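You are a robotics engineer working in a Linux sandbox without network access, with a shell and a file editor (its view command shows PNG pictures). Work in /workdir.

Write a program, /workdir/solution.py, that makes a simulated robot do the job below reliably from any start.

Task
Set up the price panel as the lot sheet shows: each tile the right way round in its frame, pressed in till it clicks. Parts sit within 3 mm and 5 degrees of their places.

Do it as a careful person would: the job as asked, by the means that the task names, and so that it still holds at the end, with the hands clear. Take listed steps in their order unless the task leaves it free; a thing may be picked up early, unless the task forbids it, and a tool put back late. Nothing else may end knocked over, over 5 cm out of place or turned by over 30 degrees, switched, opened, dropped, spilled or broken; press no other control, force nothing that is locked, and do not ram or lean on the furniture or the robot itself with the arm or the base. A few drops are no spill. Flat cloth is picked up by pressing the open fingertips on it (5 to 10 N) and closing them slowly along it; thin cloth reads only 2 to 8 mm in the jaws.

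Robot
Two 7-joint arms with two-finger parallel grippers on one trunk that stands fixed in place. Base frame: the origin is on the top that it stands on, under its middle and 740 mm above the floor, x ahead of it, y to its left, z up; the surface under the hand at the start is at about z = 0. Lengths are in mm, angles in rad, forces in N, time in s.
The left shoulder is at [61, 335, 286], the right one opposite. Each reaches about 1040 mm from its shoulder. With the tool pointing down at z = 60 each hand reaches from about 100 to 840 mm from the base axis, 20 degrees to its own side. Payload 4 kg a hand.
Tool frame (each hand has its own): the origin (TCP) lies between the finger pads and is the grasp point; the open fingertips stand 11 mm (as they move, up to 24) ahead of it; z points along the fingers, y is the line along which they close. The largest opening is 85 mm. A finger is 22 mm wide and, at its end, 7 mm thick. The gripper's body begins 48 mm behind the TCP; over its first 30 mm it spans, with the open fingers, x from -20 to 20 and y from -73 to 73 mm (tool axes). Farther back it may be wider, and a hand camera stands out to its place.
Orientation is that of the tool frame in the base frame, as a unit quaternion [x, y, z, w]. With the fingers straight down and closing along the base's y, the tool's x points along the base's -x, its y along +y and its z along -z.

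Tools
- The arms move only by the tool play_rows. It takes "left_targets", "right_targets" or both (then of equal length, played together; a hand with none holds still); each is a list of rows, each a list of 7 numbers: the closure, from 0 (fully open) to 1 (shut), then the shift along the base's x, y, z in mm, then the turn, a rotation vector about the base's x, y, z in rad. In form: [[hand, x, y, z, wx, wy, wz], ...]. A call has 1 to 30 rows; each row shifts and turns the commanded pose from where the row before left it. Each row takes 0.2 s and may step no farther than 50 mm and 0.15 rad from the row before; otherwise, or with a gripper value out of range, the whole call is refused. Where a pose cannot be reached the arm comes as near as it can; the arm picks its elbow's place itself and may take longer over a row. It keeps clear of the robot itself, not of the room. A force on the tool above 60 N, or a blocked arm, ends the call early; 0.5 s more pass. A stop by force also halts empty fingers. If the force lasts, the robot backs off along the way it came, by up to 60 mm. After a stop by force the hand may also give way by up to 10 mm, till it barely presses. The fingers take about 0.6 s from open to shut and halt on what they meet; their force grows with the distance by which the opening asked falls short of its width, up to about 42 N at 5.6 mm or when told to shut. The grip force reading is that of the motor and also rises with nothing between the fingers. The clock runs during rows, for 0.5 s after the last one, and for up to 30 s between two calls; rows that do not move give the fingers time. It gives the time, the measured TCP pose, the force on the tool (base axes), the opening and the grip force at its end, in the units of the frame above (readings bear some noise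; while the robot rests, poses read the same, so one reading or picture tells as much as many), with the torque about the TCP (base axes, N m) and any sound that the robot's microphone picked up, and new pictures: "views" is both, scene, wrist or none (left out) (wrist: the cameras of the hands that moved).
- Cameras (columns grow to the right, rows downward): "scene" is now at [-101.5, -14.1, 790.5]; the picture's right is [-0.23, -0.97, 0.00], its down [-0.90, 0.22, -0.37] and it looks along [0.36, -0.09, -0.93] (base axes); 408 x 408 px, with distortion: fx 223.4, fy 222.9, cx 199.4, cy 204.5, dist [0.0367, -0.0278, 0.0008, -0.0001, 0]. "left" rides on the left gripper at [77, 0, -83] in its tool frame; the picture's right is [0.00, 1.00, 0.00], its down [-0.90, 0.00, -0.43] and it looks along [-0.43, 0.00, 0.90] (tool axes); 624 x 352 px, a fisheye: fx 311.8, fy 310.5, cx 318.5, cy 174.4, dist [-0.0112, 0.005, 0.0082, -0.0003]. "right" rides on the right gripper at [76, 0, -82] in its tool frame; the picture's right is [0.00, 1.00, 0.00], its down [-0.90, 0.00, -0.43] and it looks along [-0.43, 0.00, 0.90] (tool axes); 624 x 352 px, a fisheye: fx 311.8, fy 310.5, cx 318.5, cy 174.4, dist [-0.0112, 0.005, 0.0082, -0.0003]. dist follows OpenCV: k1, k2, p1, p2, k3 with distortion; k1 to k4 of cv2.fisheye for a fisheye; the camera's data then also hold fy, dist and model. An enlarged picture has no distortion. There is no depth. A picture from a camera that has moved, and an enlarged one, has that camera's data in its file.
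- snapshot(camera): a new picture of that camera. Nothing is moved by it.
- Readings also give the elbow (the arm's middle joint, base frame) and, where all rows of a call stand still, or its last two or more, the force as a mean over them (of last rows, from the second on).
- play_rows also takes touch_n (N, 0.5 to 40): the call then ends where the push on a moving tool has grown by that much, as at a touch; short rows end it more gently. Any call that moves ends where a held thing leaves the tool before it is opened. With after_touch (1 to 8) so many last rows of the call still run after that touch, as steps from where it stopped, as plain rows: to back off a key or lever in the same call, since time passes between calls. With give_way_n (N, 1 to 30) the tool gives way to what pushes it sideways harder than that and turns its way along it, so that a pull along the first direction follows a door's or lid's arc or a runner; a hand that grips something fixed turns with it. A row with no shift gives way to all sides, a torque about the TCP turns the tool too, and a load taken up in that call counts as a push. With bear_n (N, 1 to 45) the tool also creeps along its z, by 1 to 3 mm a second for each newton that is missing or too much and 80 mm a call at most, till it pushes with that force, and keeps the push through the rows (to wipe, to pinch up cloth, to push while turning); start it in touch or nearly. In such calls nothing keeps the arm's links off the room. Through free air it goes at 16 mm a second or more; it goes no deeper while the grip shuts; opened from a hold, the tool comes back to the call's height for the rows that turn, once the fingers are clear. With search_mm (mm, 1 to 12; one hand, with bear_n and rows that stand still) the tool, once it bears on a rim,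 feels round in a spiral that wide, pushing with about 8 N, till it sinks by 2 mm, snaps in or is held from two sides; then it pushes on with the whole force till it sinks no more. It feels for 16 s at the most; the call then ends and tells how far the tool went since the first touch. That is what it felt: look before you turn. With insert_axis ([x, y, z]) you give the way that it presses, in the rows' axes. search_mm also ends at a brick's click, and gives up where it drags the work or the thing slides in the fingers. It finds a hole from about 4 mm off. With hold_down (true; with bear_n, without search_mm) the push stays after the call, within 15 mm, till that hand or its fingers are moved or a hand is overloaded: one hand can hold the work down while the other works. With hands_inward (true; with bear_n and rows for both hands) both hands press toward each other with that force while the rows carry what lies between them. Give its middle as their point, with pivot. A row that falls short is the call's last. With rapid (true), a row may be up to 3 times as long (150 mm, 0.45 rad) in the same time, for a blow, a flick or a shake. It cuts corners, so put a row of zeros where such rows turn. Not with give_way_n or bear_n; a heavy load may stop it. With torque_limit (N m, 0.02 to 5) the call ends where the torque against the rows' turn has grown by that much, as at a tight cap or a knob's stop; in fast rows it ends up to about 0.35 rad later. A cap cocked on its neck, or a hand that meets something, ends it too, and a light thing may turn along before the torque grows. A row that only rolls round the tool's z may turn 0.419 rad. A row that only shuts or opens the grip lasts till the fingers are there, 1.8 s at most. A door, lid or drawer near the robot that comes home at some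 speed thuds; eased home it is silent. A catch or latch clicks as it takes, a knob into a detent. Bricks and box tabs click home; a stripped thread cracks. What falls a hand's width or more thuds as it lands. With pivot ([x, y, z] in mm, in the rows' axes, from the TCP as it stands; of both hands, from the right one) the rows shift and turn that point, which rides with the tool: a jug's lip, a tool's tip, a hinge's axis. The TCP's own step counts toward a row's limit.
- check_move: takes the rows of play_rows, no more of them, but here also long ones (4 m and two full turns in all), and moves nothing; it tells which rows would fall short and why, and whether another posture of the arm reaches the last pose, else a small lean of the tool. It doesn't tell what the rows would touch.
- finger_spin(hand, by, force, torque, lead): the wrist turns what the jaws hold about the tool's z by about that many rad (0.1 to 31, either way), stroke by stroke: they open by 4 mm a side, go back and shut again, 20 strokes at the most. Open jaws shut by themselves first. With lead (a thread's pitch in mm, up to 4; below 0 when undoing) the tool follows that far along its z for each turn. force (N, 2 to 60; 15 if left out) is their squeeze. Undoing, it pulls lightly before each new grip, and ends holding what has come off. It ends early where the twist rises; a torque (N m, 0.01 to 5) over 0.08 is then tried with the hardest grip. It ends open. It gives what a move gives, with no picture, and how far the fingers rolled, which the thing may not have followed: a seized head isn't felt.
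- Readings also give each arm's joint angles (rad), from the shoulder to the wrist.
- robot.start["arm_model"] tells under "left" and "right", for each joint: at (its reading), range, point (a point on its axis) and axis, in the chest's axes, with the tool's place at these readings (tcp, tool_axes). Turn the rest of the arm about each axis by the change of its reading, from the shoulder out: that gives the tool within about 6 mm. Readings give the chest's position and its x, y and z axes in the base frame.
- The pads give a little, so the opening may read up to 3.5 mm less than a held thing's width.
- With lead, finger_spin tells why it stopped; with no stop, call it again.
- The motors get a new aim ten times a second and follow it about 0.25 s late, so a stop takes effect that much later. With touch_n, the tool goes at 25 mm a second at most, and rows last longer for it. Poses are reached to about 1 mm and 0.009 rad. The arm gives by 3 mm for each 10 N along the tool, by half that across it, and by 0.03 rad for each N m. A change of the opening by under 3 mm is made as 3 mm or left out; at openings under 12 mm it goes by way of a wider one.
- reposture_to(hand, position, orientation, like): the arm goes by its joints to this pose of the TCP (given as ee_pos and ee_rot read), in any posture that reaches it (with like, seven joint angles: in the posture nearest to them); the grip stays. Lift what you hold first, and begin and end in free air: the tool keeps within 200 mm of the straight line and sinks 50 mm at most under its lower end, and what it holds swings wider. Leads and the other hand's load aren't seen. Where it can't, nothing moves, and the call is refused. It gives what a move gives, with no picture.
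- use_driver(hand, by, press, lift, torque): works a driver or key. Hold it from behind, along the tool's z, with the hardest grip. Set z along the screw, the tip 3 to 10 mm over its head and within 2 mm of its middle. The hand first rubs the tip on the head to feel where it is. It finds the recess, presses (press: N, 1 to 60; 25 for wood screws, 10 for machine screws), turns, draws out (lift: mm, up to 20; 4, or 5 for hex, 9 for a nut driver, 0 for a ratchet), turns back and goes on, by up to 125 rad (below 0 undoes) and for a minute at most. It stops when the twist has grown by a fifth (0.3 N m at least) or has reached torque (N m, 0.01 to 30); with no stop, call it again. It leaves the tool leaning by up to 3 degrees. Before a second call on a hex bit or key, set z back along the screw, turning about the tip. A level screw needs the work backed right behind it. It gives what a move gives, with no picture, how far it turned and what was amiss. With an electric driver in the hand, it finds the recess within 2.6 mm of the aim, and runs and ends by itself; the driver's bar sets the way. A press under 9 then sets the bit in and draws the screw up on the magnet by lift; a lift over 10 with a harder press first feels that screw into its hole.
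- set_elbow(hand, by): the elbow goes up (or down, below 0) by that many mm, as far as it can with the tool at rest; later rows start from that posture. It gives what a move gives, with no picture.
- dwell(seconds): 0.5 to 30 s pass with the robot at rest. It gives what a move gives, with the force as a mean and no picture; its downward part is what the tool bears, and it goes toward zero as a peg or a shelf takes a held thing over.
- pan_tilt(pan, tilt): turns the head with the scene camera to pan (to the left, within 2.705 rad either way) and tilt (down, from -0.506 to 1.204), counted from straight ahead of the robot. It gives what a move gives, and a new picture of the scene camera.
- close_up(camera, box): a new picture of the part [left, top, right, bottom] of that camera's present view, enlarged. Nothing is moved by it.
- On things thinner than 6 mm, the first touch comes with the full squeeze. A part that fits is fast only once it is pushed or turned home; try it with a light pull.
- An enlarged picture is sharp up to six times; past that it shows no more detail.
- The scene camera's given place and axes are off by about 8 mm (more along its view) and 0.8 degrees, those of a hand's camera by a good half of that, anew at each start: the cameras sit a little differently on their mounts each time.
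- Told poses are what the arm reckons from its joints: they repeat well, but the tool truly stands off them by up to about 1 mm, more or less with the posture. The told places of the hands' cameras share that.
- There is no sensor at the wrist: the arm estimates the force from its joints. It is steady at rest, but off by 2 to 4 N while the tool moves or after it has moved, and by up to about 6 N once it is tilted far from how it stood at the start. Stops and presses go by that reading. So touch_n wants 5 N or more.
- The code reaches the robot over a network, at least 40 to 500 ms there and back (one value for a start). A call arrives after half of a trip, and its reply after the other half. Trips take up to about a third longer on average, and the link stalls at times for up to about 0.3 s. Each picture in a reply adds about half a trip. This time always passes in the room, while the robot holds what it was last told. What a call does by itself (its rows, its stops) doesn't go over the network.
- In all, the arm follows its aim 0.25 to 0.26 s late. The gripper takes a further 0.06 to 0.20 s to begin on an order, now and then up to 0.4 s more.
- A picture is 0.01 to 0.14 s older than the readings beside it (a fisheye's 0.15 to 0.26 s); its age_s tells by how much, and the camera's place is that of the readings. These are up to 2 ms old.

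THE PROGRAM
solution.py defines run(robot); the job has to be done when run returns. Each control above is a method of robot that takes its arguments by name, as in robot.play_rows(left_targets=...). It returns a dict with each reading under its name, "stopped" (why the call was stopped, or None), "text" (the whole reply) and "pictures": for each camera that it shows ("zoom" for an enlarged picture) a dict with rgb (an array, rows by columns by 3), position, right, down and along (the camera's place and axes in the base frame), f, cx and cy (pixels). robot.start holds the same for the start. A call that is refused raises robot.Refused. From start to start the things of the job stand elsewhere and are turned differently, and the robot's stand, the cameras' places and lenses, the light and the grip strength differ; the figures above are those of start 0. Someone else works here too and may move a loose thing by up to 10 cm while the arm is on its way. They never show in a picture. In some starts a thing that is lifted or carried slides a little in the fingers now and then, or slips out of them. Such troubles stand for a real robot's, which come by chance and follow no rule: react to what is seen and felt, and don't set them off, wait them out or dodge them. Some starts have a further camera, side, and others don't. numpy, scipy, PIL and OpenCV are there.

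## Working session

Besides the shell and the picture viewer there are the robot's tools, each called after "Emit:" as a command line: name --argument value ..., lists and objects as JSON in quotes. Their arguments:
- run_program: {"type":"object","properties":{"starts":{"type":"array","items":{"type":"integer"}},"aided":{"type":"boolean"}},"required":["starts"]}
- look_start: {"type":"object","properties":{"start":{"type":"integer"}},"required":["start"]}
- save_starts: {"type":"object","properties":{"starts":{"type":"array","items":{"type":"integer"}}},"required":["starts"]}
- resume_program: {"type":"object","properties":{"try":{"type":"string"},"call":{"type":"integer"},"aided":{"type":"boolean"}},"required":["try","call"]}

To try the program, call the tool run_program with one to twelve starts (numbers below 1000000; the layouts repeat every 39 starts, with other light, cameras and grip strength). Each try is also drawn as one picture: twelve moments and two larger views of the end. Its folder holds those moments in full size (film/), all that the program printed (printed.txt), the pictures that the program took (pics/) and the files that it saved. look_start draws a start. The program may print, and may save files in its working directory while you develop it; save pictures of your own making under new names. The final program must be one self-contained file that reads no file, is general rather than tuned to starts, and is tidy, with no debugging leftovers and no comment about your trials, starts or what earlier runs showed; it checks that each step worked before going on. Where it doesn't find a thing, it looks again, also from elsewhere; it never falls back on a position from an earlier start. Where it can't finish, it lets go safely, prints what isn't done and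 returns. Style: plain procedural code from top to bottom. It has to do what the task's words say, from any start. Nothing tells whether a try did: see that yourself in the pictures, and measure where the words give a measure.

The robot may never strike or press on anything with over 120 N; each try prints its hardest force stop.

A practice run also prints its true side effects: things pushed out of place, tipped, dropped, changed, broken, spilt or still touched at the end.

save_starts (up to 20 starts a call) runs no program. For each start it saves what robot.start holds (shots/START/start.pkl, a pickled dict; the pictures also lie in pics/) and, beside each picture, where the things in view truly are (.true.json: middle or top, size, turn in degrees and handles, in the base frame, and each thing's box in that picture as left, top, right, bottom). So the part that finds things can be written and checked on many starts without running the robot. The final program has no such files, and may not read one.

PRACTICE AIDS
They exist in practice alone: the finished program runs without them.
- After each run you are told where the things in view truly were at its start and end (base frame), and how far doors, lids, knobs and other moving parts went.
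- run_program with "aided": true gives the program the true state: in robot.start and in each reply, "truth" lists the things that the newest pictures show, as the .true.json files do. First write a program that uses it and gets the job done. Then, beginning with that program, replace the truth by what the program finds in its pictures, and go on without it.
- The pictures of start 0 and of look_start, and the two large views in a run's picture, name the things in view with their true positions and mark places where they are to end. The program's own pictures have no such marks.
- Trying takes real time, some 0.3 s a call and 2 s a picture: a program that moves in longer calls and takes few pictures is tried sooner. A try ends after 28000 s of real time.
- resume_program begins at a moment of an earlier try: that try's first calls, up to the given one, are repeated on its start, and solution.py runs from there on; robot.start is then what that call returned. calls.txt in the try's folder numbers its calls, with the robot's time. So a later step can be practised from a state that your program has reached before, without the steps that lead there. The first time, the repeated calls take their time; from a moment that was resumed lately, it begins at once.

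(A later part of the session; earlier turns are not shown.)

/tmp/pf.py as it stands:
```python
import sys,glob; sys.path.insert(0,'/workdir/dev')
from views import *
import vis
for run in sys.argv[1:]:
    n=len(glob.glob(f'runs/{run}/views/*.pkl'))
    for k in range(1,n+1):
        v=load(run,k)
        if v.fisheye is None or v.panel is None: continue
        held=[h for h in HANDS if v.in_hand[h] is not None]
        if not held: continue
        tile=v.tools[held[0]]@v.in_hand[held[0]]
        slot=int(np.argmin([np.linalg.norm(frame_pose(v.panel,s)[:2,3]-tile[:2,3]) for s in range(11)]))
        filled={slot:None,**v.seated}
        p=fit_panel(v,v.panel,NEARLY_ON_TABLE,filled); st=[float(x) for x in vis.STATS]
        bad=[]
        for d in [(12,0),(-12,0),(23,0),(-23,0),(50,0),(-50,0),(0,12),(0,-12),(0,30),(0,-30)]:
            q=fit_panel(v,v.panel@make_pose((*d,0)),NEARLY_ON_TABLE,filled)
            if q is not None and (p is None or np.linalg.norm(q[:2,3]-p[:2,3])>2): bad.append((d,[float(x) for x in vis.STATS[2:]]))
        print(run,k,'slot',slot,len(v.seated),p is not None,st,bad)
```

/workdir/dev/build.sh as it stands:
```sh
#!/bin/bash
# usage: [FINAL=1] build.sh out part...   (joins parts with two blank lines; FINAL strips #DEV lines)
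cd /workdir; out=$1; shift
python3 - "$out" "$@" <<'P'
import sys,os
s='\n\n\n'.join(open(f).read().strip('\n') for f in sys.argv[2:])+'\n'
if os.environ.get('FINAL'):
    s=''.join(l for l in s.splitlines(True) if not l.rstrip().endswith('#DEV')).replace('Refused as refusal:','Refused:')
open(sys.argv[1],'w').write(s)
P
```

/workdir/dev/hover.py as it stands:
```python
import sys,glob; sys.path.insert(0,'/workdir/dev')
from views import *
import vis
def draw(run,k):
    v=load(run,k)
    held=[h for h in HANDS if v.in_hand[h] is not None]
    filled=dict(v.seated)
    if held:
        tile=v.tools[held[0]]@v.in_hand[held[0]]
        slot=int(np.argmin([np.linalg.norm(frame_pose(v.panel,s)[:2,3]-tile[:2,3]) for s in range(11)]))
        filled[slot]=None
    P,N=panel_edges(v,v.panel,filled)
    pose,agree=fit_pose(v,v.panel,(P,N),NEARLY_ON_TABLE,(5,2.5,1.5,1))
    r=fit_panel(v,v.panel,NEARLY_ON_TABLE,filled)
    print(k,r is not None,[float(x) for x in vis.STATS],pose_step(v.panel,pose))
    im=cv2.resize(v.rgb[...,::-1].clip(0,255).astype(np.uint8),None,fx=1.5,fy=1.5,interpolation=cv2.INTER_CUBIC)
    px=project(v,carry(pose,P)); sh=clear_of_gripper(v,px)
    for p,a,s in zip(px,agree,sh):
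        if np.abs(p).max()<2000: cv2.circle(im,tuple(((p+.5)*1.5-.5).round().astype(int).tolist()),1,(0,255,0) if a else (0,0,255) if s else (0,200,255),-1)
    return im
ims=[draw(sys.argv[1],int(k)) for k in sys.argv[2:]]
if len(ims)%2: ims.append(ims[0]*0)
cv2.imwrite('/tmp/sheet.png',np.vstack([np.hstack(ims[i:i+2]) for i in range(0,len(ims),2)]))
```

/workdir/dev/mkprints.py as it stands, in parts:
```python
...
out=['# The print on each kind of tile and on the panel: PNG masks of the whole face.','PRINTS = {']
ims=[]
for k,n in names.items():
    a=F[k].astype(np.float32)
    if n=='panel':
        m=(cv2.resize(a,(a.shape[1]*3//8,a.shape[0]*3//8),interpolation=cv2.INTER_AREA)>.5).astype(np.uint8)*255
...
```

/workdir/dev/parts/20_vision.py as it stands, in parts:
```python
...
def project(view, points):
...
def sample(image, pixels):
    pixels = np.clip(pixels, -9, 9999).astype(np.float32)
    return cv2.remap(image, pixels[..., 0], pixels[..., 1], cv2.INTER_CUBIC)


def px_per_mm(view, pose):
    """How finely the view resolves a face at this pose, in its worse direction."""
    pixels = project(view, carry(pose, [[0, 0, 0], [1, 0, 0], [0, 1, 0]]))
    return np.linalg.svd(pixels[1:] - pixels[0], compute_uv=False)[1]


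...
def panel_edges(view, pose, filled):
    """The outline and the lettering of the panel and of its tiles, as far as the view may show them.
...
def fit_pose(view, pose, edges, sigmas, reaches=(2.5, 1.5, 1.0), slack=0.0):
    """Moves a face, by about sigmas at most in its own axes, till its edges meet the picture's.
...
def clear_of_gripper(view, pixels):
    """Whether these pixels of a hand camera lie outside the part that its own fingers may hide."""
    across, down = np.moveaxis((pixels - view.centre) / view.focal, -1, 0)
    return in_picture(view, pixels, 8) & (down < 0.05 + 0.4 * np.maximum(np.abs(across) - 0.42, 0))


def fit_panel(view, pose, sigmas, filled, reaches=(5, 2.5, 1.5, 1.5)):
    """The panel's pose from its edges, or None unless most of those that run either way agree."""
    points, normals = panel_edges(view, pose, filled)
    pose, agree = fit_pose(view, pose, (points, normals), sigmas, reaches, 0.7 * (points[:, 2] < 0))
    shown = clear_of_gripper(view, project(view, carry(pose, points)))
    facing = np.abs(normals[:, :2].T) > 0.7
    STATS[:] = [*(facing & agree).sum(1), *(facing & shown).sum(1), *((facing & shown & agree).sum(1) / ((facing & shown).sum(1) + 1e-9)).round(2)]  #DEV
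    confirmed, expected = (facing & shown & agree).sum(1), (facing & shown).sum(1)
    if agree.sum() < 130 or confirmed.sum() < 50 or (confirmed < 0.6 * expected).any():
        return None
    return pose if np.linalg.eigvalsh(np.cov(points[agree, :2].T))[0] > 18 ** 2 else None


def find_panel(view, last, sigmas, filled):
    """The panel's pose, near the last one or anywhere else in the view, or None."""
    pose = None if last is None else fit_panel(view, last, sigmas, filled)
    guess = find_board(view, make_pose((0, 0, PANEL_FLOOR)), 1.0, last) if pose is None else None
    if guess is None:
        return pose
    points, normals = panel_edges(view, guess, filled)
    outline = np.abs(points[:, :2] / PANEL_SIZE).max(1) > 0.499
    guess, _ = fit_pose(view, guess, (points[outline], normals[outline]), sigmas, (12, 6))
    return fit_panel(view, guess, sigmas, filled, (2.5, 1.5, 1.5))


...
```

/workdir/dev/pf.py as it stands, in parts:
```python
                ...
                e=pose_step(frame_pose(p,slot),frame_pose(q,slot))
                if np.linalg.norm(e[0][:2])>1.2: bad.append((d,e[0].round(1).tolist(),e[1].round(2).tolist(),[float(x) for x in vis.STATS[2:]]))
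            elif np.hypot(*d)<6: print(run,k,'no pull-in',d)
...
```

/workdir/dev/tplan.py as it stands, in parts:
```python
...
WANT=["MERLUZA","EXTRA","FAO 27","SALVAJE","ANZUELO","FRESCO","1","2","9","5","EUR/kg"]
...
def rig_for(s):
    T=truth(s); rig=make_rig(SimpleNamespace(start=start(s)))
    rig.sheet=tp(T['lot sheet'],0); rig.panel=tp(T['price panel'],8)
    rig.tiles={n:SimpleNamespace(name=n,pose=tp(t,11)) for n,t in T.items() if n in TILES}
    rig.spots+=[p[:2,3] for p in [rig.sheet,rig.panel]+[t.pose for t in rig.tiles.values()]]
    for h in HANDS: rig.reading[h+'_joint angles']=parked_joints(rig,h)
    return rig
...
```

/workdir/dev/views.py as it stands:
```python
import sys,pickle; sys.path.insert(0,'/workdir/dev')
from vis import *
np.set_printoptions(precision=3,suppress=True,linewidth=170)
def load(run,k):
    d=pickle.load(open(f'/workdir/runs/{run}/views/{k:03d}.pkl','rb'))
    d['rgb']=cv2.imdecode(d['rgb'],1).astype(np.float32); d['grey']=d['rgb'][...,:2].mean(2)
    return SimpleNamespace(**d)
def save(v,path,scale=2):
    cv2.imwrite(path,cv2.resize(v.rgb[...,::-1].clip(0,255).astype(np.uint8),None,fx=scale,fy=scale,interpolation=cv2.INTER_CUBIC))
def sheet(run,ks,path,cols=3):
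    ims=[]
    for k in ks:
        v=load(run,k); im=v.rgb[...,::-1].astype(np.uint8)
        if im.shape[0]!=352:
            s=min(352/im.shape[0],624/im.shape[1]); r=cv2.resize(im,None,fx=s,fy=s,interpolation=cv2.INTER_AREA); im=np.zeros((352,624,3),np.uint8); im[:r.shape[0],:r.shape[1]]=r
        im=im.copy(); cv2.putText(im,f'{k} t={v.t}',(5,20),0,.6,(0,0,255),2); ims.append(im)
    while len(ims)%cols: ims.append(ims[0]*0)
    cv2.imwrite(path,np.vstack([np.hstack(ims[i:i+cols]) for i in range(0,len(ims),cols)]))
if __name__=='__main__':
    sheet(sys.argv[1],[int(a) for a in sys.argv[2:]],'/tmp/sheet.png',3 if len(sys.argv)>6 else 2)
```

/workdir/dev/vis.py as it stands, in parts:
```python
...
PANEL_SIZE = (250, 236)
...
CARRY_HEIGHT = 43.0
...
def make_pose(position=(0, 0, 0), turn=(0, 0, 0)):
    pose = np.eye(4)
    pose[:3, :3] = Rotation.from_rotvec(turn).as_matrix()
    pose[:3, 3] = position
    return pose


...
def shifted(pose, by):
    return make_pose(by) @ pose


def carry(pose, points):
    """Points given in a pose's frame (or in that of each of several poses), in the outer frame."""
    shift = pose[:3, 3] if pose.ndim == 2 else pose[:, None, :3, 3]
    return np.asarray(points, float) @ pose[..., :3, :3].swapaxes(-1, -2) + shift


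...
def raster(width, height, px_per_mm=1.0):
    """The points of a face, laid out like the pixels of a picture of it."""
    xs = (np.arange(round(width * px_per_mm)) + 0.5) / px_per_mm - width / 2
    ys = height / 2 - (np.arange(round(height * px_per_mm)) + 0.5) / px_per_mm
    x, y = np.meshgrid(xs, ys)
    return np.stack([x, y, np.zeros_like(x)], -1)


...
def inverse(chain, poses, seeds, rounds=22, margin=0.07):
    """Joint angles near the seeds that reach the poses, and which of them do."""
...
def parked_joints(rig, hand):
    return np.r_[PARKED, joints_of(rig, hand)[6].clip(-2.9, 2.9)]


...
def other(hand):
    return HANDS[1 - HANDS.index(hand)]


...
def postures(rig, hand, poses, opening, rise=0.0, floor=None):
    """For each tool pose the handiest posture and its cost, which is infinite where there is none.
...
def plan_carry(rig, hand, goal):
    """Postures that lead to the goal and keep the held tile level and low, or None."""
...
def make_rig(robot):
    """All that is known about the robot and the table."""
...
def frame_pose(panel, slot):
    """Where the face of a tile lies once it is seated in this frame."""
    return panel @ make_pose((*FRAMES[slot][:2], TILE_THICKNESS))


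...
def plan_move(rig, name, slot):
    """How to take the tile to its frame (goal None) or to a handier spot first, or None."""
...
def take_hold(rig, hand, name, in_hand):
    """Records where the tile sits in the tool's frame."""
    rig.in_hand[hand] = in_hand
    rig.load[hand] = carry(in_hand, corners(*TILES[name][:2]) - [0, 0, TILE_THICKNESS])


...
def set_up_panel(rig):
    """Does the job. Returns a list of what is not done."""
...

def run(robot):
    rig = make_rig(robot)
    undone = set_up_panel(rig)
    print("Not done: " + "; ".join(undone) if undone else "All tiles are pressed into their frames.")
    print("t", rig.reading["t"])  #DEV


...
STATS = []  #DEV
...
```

```bash
cd /workdir && python - <<'E'
s=open('dev/parts/20_vision.py').read()
a=s.index('def fit_panel('); b=s.index('def find_panel(')
s=s[:a]+'''def edge_contrast(view, pose, points, normals):
    """From -1 to 1 for each edge point: how clearly the picture is lighter on the side of its normal."""
    apart = max(0.6, 0.7 / px_per_mm(view, pose)) * normals
    light, dark = (sample(view.grey, project(view, carry(pose, points + side))) for side in (apart, -apart))
    return np.tanh(12 * (light - dark) / (light + dark + 10))


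def fit_panel(view, pose, sigmas, filled):
    """The panel's pose from its edges, or None unless most of those that run either way agree."""
    points, normals = panel_edges(view, pose, filled)
    shifts = raster(19, 19).reshape(-1, 1, 3)
    scores = edge_contrast(view, pose, points[::3] + shifts, normals[::3]).sum(1)
    pose, agree = fit_pose(view, pose @ make_pose(shifts[scores.argmax(), 0]), (points, normals), sigmas,
                           (3, 2, 1.5), 0.7 * (points[:, 2] < 0))
    agree &= edge_contrast(view, pose, points[None], normals)[0] > 0.3
    shown = clear_of_gripper(view, project(view, carry(pose, points)))
    facing = np.abs(normals[:, :2].T) > 0.7
    STATS[:] = [*(facing & agree).sum(1), *(facing & shown).sum(1), *((facing & shown & agree).sum(1) / ((facing & shown).sum(1) + 1e-9)).round(2)]  #DEV
    confirmed, expected = (facing & shown & agree).sum(1), (facing & shown).sum(1)
    if agree.sum() < 130 or confirmed.sum() < 50 or (confirmed < 0.6 * expected).any():
        return None
    return pose if np.linalg.eigvalsh(np.cov(points[agree, :2].T))[0] > 18 ** 2 else None


'''+s[b:]
s=s.replace('sigmas, filled, (2.5, 1.5, 1.5))','sigmas, filled)')
open('dev/parts/20_vision.py','w').write(s)
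E
dev/build.sh dev/vis.py dev/parts/[0-9]* && time python dev/pf.py 011_start10 011_start27 011_start8 012_start10 012_start19 | cut -c1-170
```

```text
011_start10 22 slot 8 ((0, 12), [17.1, 1.8, -0.3], [-0.01, -0.0, -0.0], [59.0, 125.0, 0.8, 0.85])
011_start10 88 FAIL [55.0, 111.0, 325.0, 329.0, 0.16, 0.33]
011_start10 92 FAIL [56.0, 95.0, 342.0, 395.0, 0.16, 0.23]
011_start27 56 weak [176.0, 227.0, 151.0, 228.0, 0.68, 0.79]
011_start8 24 slot 8 ((0, 12), [17.2, -0.1, -0.2], [0.0, 0.0, -0.0], [48.0, 122.0, 0.9, 0.91])
012_start10 12 slot 1 ((-12, 0), [-0.2, 11.8, 0.1], [0.0, -0.0, 0.0], [115.0, 33.0, 0.7, 1.0])
012_start10 12 slot 1 ((0, 12), [4.7, -0.7, 1.0], [-0.0, 0.01, 0.0], [115.0, 44.0, 0.98, 0.89])
012_start10 16 slot 1 ((12, 0), [-0.1, -5.2, -0.3], [0.0, 0.0, -0.0], [115.0, 50.0, 0.96, 0.96])
012_start10 16 slot 1 ((-12, 0), [-0.3, 11.7, 0.3], [0.0, -0.0, -0.0], [115.0, 33.0, 0.7, 1.0])
012_start10 16 slot 1 ((0, 12), [4.7, -0.5, 1.1], [-0.0, 0.01, 0.0], [115.0, 44.0, 0.98, 0.73])
012_start10 20 slot 1 ((12, 0), [0.1, -4.8, -0.2], [0.0, 0.0, 0.0], [115.0, 51.0, 0.95, 0.94])
012_start10 20 slot 1 ((-12, 0), [-0.3, 11.8, 0.2], [0.0, -0.0, -0.0], [115.0, 33.0, 0.71, 0.94])
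012_start10 20 slot 1 ((0, 12), [4.7, -0.9, 1.0], [-0.0, 0.01, -0.0], [115.0, 44.0, 0.97, 0.73])
012_start10 28 slot 1 ((12, 0), [-0.0, -5.0, -0.7], [0.0, 0.0, -0.0], [115.0, 51.0, 0.92, 0.94])
012_start10 28 slot 1 ((-12, 0), [-0.3, 11.8, 0.2], [0.0, -0.0, 0.0], [115.0, 33.0, 0.67, 1.0])
012_start10 28 slot 1 ((0, 12), [4.5, -0.8, 0.9], [-0.0, 0.01, -0.0], [115.0, 44.0, 0.94, 0.84])
012_start10 32 slot 1 ((12, 0), [0.0, -5.0, -0.2], [-0.0, 0.0, -0.0], [115.0, 50.0, 0.96, 0.92])
012_start10 32 slot 1 ((-12, 0), [-0.2, 11.8, 0.1], [0.0, -0.0, 0.0], [115.0, 33.0, 0.72, 0.94])
012_start10 32 slot 1 ((0, 12), [4.6, -0.5, 0.8], [-0.0, 0.01, -0.0], [115.0, 44.0, 0.97, 0.75])
012_start10 32 slot 1 ((0, -12), [-5.4, 0.8, -1.5], [0.0, -0.01, -0.0], [115.0, 45.0, 0.93, 0.8])
012_start10 36 slot 1 ((12, 0), [0.1, -4.7, -0.7], [0.0, 0.0, -0.0], [115.0, 49.0, 0.96, 1.0])
012_start10 36 slot 1 ((-12, 0), [-0.3, 11.8, 0.1], [0.0, -0.0, -0.0], [115.0, 32.0, 0.71, 1.0])
012_start10 36 slot 1 ((0, 12), [4.5, -0.4, 0.4], [-0.0, 0.01, 0.0], [115.0, 44.0, 0.98, 0.86])
58 views 2 failed 20 false
real	1m1.273s
user	0m59.812s
sys	0m3.475s
```

```bash
cd /workdir && python - <<'E'
s=open('dev/parts/20_vision.py').read()
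a=s.index('    facing = np.abs(normals[:, :2].T) > 0.7'); b=s.index('    if agree.sum() < 130')
s=s[:a]+'''    groups = shown & np.vstack([np.abs(normals[:, :2].T) > 0.7, ~on_outline(points)])
    confirmed, expected = (groups & agree).sum(1), groups.sum(1)
    STATS[:] = [agree.sum(), *expected, *(confirmed / (expected + 1e-9)).round(2)]  #DEV
'''+s[b:]
s=s.replace('confirmed.sum() < 50 or (confirmed < 0.6 * expected).any()','confirmed[:2].sum() < 50 or (confirmed < 0.6 * expected - 2).any()')
s=s.replace('''    outline = np.abs(points[:, :2] / PANEL_SIZE).max(1) > 0.499
''','''    outline = on_outline(points)
''')
s=s.replace('''def fit_panel(''','''def on_outline(points):
    return np.abs(points[:, :2] / PANEL_SIZE).max(1) > 0.499


def fit_panel(''')
s=s.replace("or None unless most of those that run either way agree.","or None unless most agree: across, along and in the lettering.")
open('dev/parts/20_vision.py','w').write(s)
E
dev/build.sh dev/vis.py dev/parts/[0-9]* && sed -i 's/vis.STATS\[2:\]/vis.STATS/' dev/pf.py && python dev/pf.py 011_start10 011_start27 011_start8 012_start10 012_start19 | cut -c1-170; python /tmp/pf2.py 011_start0 011_start10 011_start27 011_start8 012_start10 | cut -c1-200
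```

```text
011_start10 88 FAIL [164.0, 325.0, 329.0, 567.0, 0.16, 0.33, 0.2]
011_start10 92 FAIL [150.0, 342.0, 395.0, 669.0, 0.16, 0.23, 0.16]
011_start27 56 weak [400.0, 151.0, 228.0, 312.0, 0.68, 0.79, 0.71]
012_start10 12 weak [659.0, 115.0, 45.0, 0.0, 0.95, 1.0, 0.0]
012_start10 12 slot 1 ((-12, 0), [-0.2, 11.8, 0.1], [0.0, -0.0, 0.0], [422.0, 115.0, 33.0, 0.0, 0.7, 1.0, 0.0])
012_start10 12 slot 1 ((0, 12), [4.7, -0.7, 1.0], [-0.0, 0.01, 0.0], [407.0, 115.0, 44.0, 0.0, 0.98, 0.89, 0.0])
012_start10 16 weak [639.0, 115.0, 45.0, 0.0, 0.91, 1.0, 0.0]
012_start10 16 slot 1 ((12, 0), [-0.1, -5.2, -0.3], [0.0, 0.0, -0.0], [470.0, 115.0, 50.0, 0.0, 0.96, 0.96, 0.0])
012_start10 16 slot 1 ((-12, 0), [-0.3, 11.7, 0.3], [0.0, -0.0, -0.0], [391.0, 115.0, 33.0, 0.0, 0.7, 1.0, 0.0])
012_start10 16 slot 1 ((0, 12), [4.7, -0.5, 1.1], [-0.0, 0.01, 0.0], [359.0, 115.0, 44.0, 0.0, 0.98, 0.73, 0.0])
012_start10 20 weak [642.0, 115.0, 45.0, 0.0, 0.9, 0.98, 0.0]
012_start10 20 slot 1 ((12, 0), [0.1, -4.8, -0.2], [0.0, 0.0, 0.0], [441.0, 115.0, 51.0, 0.0, 0.95, 0.94, 0.0])
012_start10 20 slot 1 ((-12, 0), [-0.3, 11.8, 0.2], [0.0, -0.0, -0.0], [408.0, 115.0, 33.0, 0.0, 0.71, 0.94, 0.0])
012_start10 20 slot 1 ((0, 12), [4.7, -0.9, 1.0], [-0.0, 0.01, -0.0], [395.0, 115.0, 44.0, 0.0, 0.97, 0.73, 0.0])
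012_start10 28 weak [645.0, 115.0, 45.0, 0.0, 0.92, 0.93, 0.0]
012_start10 28 slot 1 ((12, 0), [-0.0, -5.0, -0.7], [0.0, 0.0, -0.0], [460.0, 115.0, 51.0, 0.0, 0.92, 0.94, 0.0])
012_start10 28 slot 1 ((-12, 0), [-0.3, 11.8, 0.2], [0.0, -0.0, 0.0], [418.0, 115.0, 33.0, 0.0, 0.67, 1.0, 0.0])
012_start10 28 slot 1 ((0, 12), [4.5, -0.8, 0.9], [-0.0, 0.01, -0.0], [395.0, 115.0, 44.0, 0.0, 0.94, 0.84, 0.0])
012_start10 32 weak [650.0, 115.0, 45.0, 0.0, 0.94, 0.98, 0.0]
012_start10 32 slot 1 ((12, 0), [0.0, -5.0, -0.2], [-0.0, 0.0, -0.0], [449.0, 115.0, 50.0, 0.0, 0.96, 0.92, 0.0])
012_start10 32 slot 1 ((-12, 0), [-0.2, 11.8, 0.1], [0.0, -0.0, 0.0], [395.0, 115.0, 33.0, 0.0, 0.72, 0.94, 0.0])
012_start10 32 slot 1 ((0, 12), [4.6, -0.5, 0.8], [-0.0, 0.01, -0.0], [406.0, 115.0, 44.0, 0.0, 0.97, 0.75, 0.0])
012_start10 32 slot 1 ((0, -12), [-5.4, 0.8, -1.5], [0.0, -0.01, -0.0], [374.0, 115.0, 45.0, 0.0, 0.93, 0.8, 0.0])
012_start10 36 weak [632.0, 115.0, 44.0, 0.0, 0.95, 0.93, 0.0]
012_start10 36 slot 1 ((12, 0), [0.1, -4.7, -0.7], [0.0, 0.0, -0.0], [420.0, 115.0, 49.0, 0.0, 0.96, 1.0, 0.0])
012_start10 36 slot 1 ((-12, 0), [-0.3, 11.8, 0.1], [0.0, -0.0, -0.0], [401.0, 115.0, 32.0, 0.0, 0.71, 1.0, 0.0])
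012_start10 36 slot 1 ((0, 12), [4.5, -0.4, 0.4], [-0.0, 0.01, 0.0], [364.0, 115.0, 44.0, 0.0, 0.98, 0.86, 0.0])
58 views 2 failed 18 false
011_start0 8 dist 300.0 [ 301.8 -182.7   -2.3] [770.0, 250.0, 219.0, 193.0, 0.73, 0.84, 0.73]
011_start0 12 dist 300.0 None [880.0, 186.0, 129.0, 25.0, 0.83, 0.96, 0.4]
011_start0 14 dist 199.0 None [376.0, 337.0, 556.0, 716.0, 0.16, 0.16, 0.19]
011_start0 16 dist 299.0 None [883.0, 186.0, 129.0, 25.0, 0.84, 0.95, 0.44]
011_start0 18 dist 199.0 None [441.0, 357.0, 566.0, 743.0, 0.33, 0.5, 0.45]
011_start0 false [(0.84, 4, (0, 12), True), (0.84, 4, (12, 0), True), (0.88, 2, (-12, 0), True), (0.88, 2, (0, -12), True), (0.98, 6, (0, -12), True), (0.99, 6, (-12, 0), True)]
011_start10 1 dist 482.0 [399.5  63.1   7. ] [670.0, 411.0, 427.0, 530.0, 0.81, 0.79, 0.74]
011_start10 5 dist 330.0 [396.1  64.6   5.3] [780.0, 377.0, 482.0, 555.0, 0.84, 0.63, 0.63]
011_start10 7 dist 337.0 None [673.0, 358.0, 493.0, 533.0, 0.69, 0.57, 0.54]
011_start10 14 dist 501.0 [399.   65.7   7.1] [413.0, 35.0, 18.0, 0.0, 0.97, 1.0, 0.0]
011_start10 57 dist 462.0 None [272.0, 31.0, 8.0, 12.0, 0.1, 0.37, 0.5]
011_start10 71 dist 181.0 [400.   71.3   8.7] [812.0, 420.0, 521.0, 767.0, 0.82, 0.74, 0.78]
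011_start10 90 dist 334.0 None [436.0, 588.0, 764.0, 1031.0, 0.18, 0.41, 0.25]
011_start10 94 dist 334.0 None [388.0, 579.0, 720.0, 985.0, 0.18, 0.39, 0.24]
011_start10 115 dist 188.0 [401.4  71.9   9.4] [814.0, 434.0, 533.0, 794.0, 0.8, 0.73, 0.75]
011_start10 false [(0.92, 8, (0, -12), True), (0.92, 8, (12, 0), True), (0.92, 84, (0, -12), True), (0.95, 24, (0, -12), True), (0.95, 24, (0, 12), True), (0.99, 22, (0, 12), True)]
011_start27 3 dist 734.0 None [451.0, 0.0, 0.0, 0.0, 0.0, 0.0, 0.0]
011_start27 7 dist 201.0 None [388.0, 309.0, 297.0, 389.0, 0.23, 0.32, 0.05]
011_start27 11 dist 201.0 None [887.0, 317.0, 322.0, 428.0, 0.44, 0.36, 0.36]
011_start27 17 dist 313.0 None [688.0, 283.0, 420.0, 530.0, 0.99, 0.99, 0.99]
011_start27 29 dist 295.0 [246.6  14.    9.6] [315.0, 73.0, 117.0, 82.0, 0.75, 0.85, 0.67]
011_start27 66 dist 236.0 [248.4  13.2   9.9] [810.0, 203.0, 119.0, 152.0, 0.89, 0.67, 0.71]
011_start27 67 dist 231.0 [248.4  13.2   9.8] [1051.0, 242.0, 167.0, 220.0, 0.88, 0.66, 0.7]
011_start27 68 dist 237.0 [248.5  13.2  10. ] [1155.0, 236.0, 168.0, 214.0, 0.85, 0.74, 0.73]
011_start27 69 dist 236.0 [248.2  13.5  10.1] [870.0, 210.0, 130.0, 167.0, 0.88, 0.68, 0.71]
011_start27 false [(0.92, 46, (0, -12), True), (0.93, 16, (-12, 0), True), (0.93, 50, (0, -12), True), (0.93, 62, (-12, 0), True), (0.95, 12, (-12, 0), True), (0.95, 12, (0, -12), True)]
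011_start8 2 dist 331.0 [ 274.3 -109.9   12.2] [874.0, 187.0, 129.0, 25.0, 0.89, 0.9, 0.64]
011_start8 4 dist 331.0 [ 272.7 -108.5   12.3] [789.0, 377.0, 492.0, 555.0, 0.8, 0.7, 0.64]
011_start8 41 dist 542.0 None [117.0, 0.0, 0.0, 0.0, 0.0, 0.0, 0.0]
011_start8 false [(0.88, 6, (12, 0), True), (0.89, 8, (-12, 0), True), (0.89, 8, (0, 12), True), (0.92, 24, (-12, 0), True), (0.96, 24, (0, -12), True), (0.97, 10, (0, -12), False)]
012_start10 5 dist 320.0 [396.4  64.6   5.5] [819.0, 373.0, 477.0, 548.0, 0.87, 0.74, 0.72]
012_start10 46 dist 503.0 None [163.0, 13.0, 0.0, 0.0, 0.0, 0.0, 0.0]
012_start10 false [(0.88, 8, (0, 12), True), (0.88, 22, (0, -12), True), (0.88, 30, (0, -12), True), (0.91, 14, (0, -12), True), (0.92, 26, (0, -12), True), (0.93, 14, (12, 0), True)]
```

```bash
cd /workdir && sed -i 's/(confirmed < 0.6 \* expected - 2)/(confirmed < 0.5 * expected - 4)/' dev/parts/20_vision.py && python - <<'E'
s=open('dev/parts/60_job.py').read()
a=s.index('def run(')
s=s[:a]+'''def run(robot):
    rig = make_rig(robot)
    undone = set_up_panel(rig)
    print("Not done: " + "; ".join(undone) if undone else "All tiles are pressed into their frames.")
    print("t", rig.reading["t"])  #DEV
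'''
open('dev/parts/60_job.py','w').write(s)
E
dev/build.sh dev/vis.py dev/parts/[0-9]* && python dev/pf.py 011_start10 011_start27 011_start8 012_start19 | cut -c1-170; cat > /tmp/carry.py <<'E'
import sys; sys.path.insert(0,'/workdir/dev')
from tplan import *
np.set_printoptions(precision=2,suppress=True,linewidth=170)
for s in map(int,sys.argv[1:]):
    rig=rig_for(s); out=[]; t0=time.time()
    order=sorted([k for k,n in enumerate(WANT) if n in rig.tiles],key=lambda k:np.linalg.norm(rig.tiles[WANT[k]].pose[:2,3]-rig.panel[:2,3]))
    for k in order:
        n=WANT[k]; p=plan_move(rig,n,k)
        if p is not None:
            h=p.hand; rig.active=h
            rig.reading[other(h)+'_joint angles']=parked_joints(rig,other(h))
            j,ok=inverse(rig.chain[h],(shifted(rig.tiles[n].pose@p.grip.pose,(0,0,32)))[None],[p.joints])
            rig.reading[h+'_joint angles']=j[0]; rig.reading[h+'_finger_gap']=p.grip.span
            take_hold(rig,h,n,np.linalg.inv(p.grip.pose))
            goal=frame_pose(rig.panel,k) if p.goal is None else p.goal
            J,c=postures(rig,h,[goal@p.grip.pose],p.grip.span+8,CARRY_HEIGHT-goal[2,3])
            t1=time.time(); r=plan_carry(rig,h,J[0]) if c[0]<np.inf else 'nogoal'
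            out.append(f"{n}:{len(r) if isinstance(r,list) else r}"+(f"({time.time()-t1:.1f}s)" if time.time()-t1>.5 else ''))
            rig.reading[h+'_joint angles']=J[0]; rig.in_hand[h]=None; rig.load[h]=np.zeros((0,3))
        del rig.tiles[n]; rig.seated[k]=n
    print(s,f'{time.time()-t0:.0f}s',*out,flush=True)
E
(python /tmp/carry.py $(seq 0 19) > /tmp/c1.txt & python /tmp/carry.py $(seq 20 38) > /tmp/c2.txt; wait); cat /tmp/c1.txt /tmp/c2.txt
```

```text
011_start10 22 slot 8 ((0, 12), [17.1, 1.8, -0.3], [-0.01, -0.0, -0.0], [304.0, 59.0, 125.0, 16.0, 0.8, 0.85, 0.31])
011_start10 88 FAIL [164.0, 325.0, 329.0, 567.0, 0.16, 0.33, 0.2]
011_start10 92 FAIL [150.0, 342.0, 395.0, 669.0, 0.16, 0.23, 0.16]
011_start27 24 slot 0 ((12, 0), [-7.5, -9.5, -0.2], [-0.0, 0.0, 0.0], [498.0, 299.0, 231.0, 307.0, 0.55, 0.7, 0.52])
011_start27 56 weak [400.0, 151.0, 228.0, 312.0, 0.68, 0.79, 0.71]
011_start8 24 slot 8 ((0, 12), [17.2, -0.1, -0.2], [0.0, 0.0, -0.0], [269.0, 48.0, 122.0, 6.0, 0.9, 0.91, 0.17])
50 views 2 failed 3 false
    carry attempt 8
0 4s 9:1 EUR/kg:1 SALVAJE:1 MERLUZA:1 5:6 1:2 FRESCO:1 ANZUELO:1 EXTRA:1 2:1 FAO 27:1
1 5s 9:1 5:1 FRESCO:1 EUR/kg:1 MERLUZA:1 1:1 SALVAJE:1 2:1 EXTRA:1 ANZUELO:2 FAO 27:3
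2 5s 5:1 9:1 EUR/kg:1 MERLUZA:1 FRESCO:1 1:1 2:1 EXTRA:1 ANZUELO:1 SALVAJE:3 FAO 27:9
3 5s 9:1 5:1 EUR/kg:1 MERLUZA:1 FRESCO:1 1:1 EXTRA:1 SALVAJE:1 FAO 27:1 ANZUELO:1 2:1
4 5s EXTRA:1 9:1 EUR/kg:2 5:1 FRESCO:1 MERLUZA:2 1:1 SALVAJE:1 2:1 ANZUELO:9 FAO 27:3
    carry attempt 9
5 5s 9:1 SALVAJE:1 5:1 MERLUZA:1 1:1 EUR/kg:1 FRESCO:1 EXTRA:1 ANZUELO:4 FAO 27:2 2:9
    carry attempt 16
6 5s EUR/kg:1 FRESCO:1 9:1 5:1 ANZUELO:1 1:1 MERLUZA:1 SALVAJE:6 EXTRA:1 2:2 FAO 27:1
    carry attempt 13
7 5s 5:1 MERLUZA:1 9:2 FRESCO:1 1:1 EUR/kg:2 SALVAJE:1 EXTRA:9 2:1 FAO 27:1 ANZUELO:1
8 4s 9:1 EXTRA:1 5:2 MERLUZA:1 EUR/kg:3 1:2 SALVAJE:1 FRESCO:1 FAO 27:1 ANZUELO:1
    carry attempt 6
    carry attempt 6
9 4s 1:1 9:1 EUR/kg:1 MERLUZA:1 FRESCO:1 SALVAJE:1 5:6 2:2 EXTRA:1 FAO 27:2 ANZUELO:6
    carry attempt 15
10 4s 9:1 5:1 EUR/kg:1 FRESCO:1 1:1 2:1 SALVAJE:1 MERLUZA:1 EXTRA:9 ANZUELO:9
11 4s 5:1 9:1 1:1 EUR/kg:1 FRESCO:1 SALVAJE:1 MERLUZA:1 EXTRA:1 FAO 27:1 ANZUELO:1 2:1
12 4s EUR/kg:1 9:1 FRESCO:1 5:1 MERLUZA:1 1:2 EXTRA:1 SALVAJE:1 FAO 27:1 ANZUELO:1 2:1
13 5s 5:1 9:1 EUR/kg:2 MERLUZA:1 1:1 EXTRA:1 FRESCO:1 SALVAJE:1 2:2 FAO 27:1 ANZUELO:1
14 5s 5:1 EUR/kg:1 9:1 MERLUZA:1 FRESCO:1 1:2 2:None(0.7s) SALVAJE:1 FAO 27:1 EXTRA:2 ANZUELO:1
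    carry attempt 6
15 5s 5:1 9:1 MERLUZA:1 1:1 EUR/kg:1 FRESCO:1 SALVAJE:1 EXTRA:1 FAO 27:1 2:6 ANZUELO:1
16 4s 9:1 FRESCO:1 EUR/kg:1 5:1 MERLUZA:1 1:2 SALVAJE:1 EXTRA:1 2:2 ANZUELO:1 FAO 27:2
    carry attempt 6
    carry attempt 7
17 5s 9:2 5:2 EUR/kg:6 FRESCO:1 1:1 MERLUZA:1 EXTRA:1 SALVAJE:1 2:9 ANZUELO:1 FAO 27:3
18 5s 9:1 FRESCO:1 5:1 MERLUZA:3 EUR/kg:1 1:1 EXTRA:1 SALVAJE:1 2:1 FAO 27:9 ANZUELO:1
19 4s EUR/kg:1 SALVAJE:1 9:1 MERLUZA:1 5:1 FRESCO:1 2:1 EXTRA:1 1:1 ANZUELO:1
20 5s EUR/kg:1 9:1 5:1 1:1 SALVAJE:1 FRESCO:1 MERLUZA:1 2:1 EXTRA:2 ANZUELO:1 FAO 27:6
    carry attempt 12
    carry attempt 6
    carry attempt 14
21 5s 9:1 FRESCO:1 EUR/kg:1 5:2 1:2 MERLUZA:1 SALVAJE:6 ANZUELO:1 EXTRA:6 2:6 FAO 27:1
    carry attempt 7
    carry attempt 11
22 8s 9:1 5:1 MERLUZA:2 FRESCO:1 1:9 SALVAJE:1 EXTRA:1 EUR/kg:1 2:None(2.0s) FAO 27:2 ANZUELO:9
23 5s 5:1 1:1 EUR/kg:1 9:1 MERLUZA:1 FRESCO:1 SALVAJE:1 EXTRA:1 ANZUELO:1 FAO 27:1 2:2
24 4s EUR/kg:3 9:1 FRESCO:1 MERLUZA:1 EXTRA:1 SALVAJE:1 1:2 5:1 ANZUELO:1 2:1 FAO 27:1
25 4s 9:1 MERLUZA:1 FRESCO:1 5:2 EUR/kg:2 SALVAJE:1 1:1 EXTRA:1 ANZUELO:1 FAO 27:1
    carry attempt 9
26 5s 5:1 9:1 EUR/kg:1 FRESCO:1 MERLUZA:1 1:2 EXTRA:1 SALVAJE:9 ANZUELO:1 FAO 27:1
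    carry attempt 7
    carry attempt 8
27 5s 9:1 EUR/kg:1 FRESCO:1 MERLUZA:1 EXTRA:1 SALVAJE:9 1:6 5:1 ANZUELO:1 2:None(0.5s) FAO 27:1
    carry attempt 6
    carry attempt 8
28 5s EUR/kg:6 9:6 5:6 FRESCO:1 MERLUZA:1 2:2 SALVAJE:1 1:1 EXTRA:1 ANZUELO:1 FAO 27:1
    carry attempt 7
29 5s 9:2 5:9 MERLUZA:1 EUR/kg:2 FRESCO:1 1:1 SALVAJE:1 EXTRA:1 ANZUELO:1 FAO 27:1 2:1
30 4s 9:1 5:1 FRESCO:1 EUR/kg:2 MERLUZA:1 1:3 ANZUELO:1 EXTRA:1 SALVAJE:1 2:1 FAO 27:1
31 4s EUR/kg:1 FRESCO:1 9:1 5:1 MERLUZA:1 1:1 EXTRA:2 SALVAJE:1 ANZUELO:1 2:1 FAO 27:1
32 4s 9:1 5:4 MERLUZA:1 SALVAJE:1 EUR/kg:1 FRESCO:1 1:1 EXTRA:1 FAO 27:1 ANZUELO:1
    carry attempt 8
    carry attempt 8
33 5s 9:1 EUR/kg:1 MERLUZA:1 1:1 2:1 FRESCO:1 5:6 SALVAJE:6 EXTRA:1 FAO 27:1 ANZUELO:1
34 4s 5:1 EUR/kg:1 9:1 MERLUZA:1 FRESCO:1 SALVAJE:1 1:2 EXTRA:1 FAO 27:1 2:2 ANZUELO:1
    carry attempt 6
35 5s EUR/kg:1 9:1 1:1 SALVAJE:1 5:6 MERLUZA:1 EXTRA:1 FRESCO:1 ANZUELO:1 FAO 27:1 2:1
    carry attempt 12
    carry attempt 7
36 6s 9:1 FRESCO:1 MERLUZA:1 EUR/kg:2 5:1 EXTRA:1 1:1 SALVAJE:6 2:9 ANZUELO:1 FAO 27:1
37 5s 9:2 5:1 EUR/kg:1 FRESCO:1 1:1 MERLUZA:1 EXTRA:1 SALVAJE:1 2:3 ANZUELO:1 FAO 27:2
38 4s SALVAJE:1 1:2 EUR/kg:2 5:1 9:1 EXTRA:1 MERLUZA:1 FRESCO:1 ANZUELO:1 2:1 FAO 27:1
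```

```bash
cd /workdir && dev/build.sh solution.py dev/parts/[0-9]* && grep -n "^ONLY" solution.py && python -c "import ast;ast.parse(open('solution.py').read())"
```

```text
1678:ONLY = []  #DEV
```

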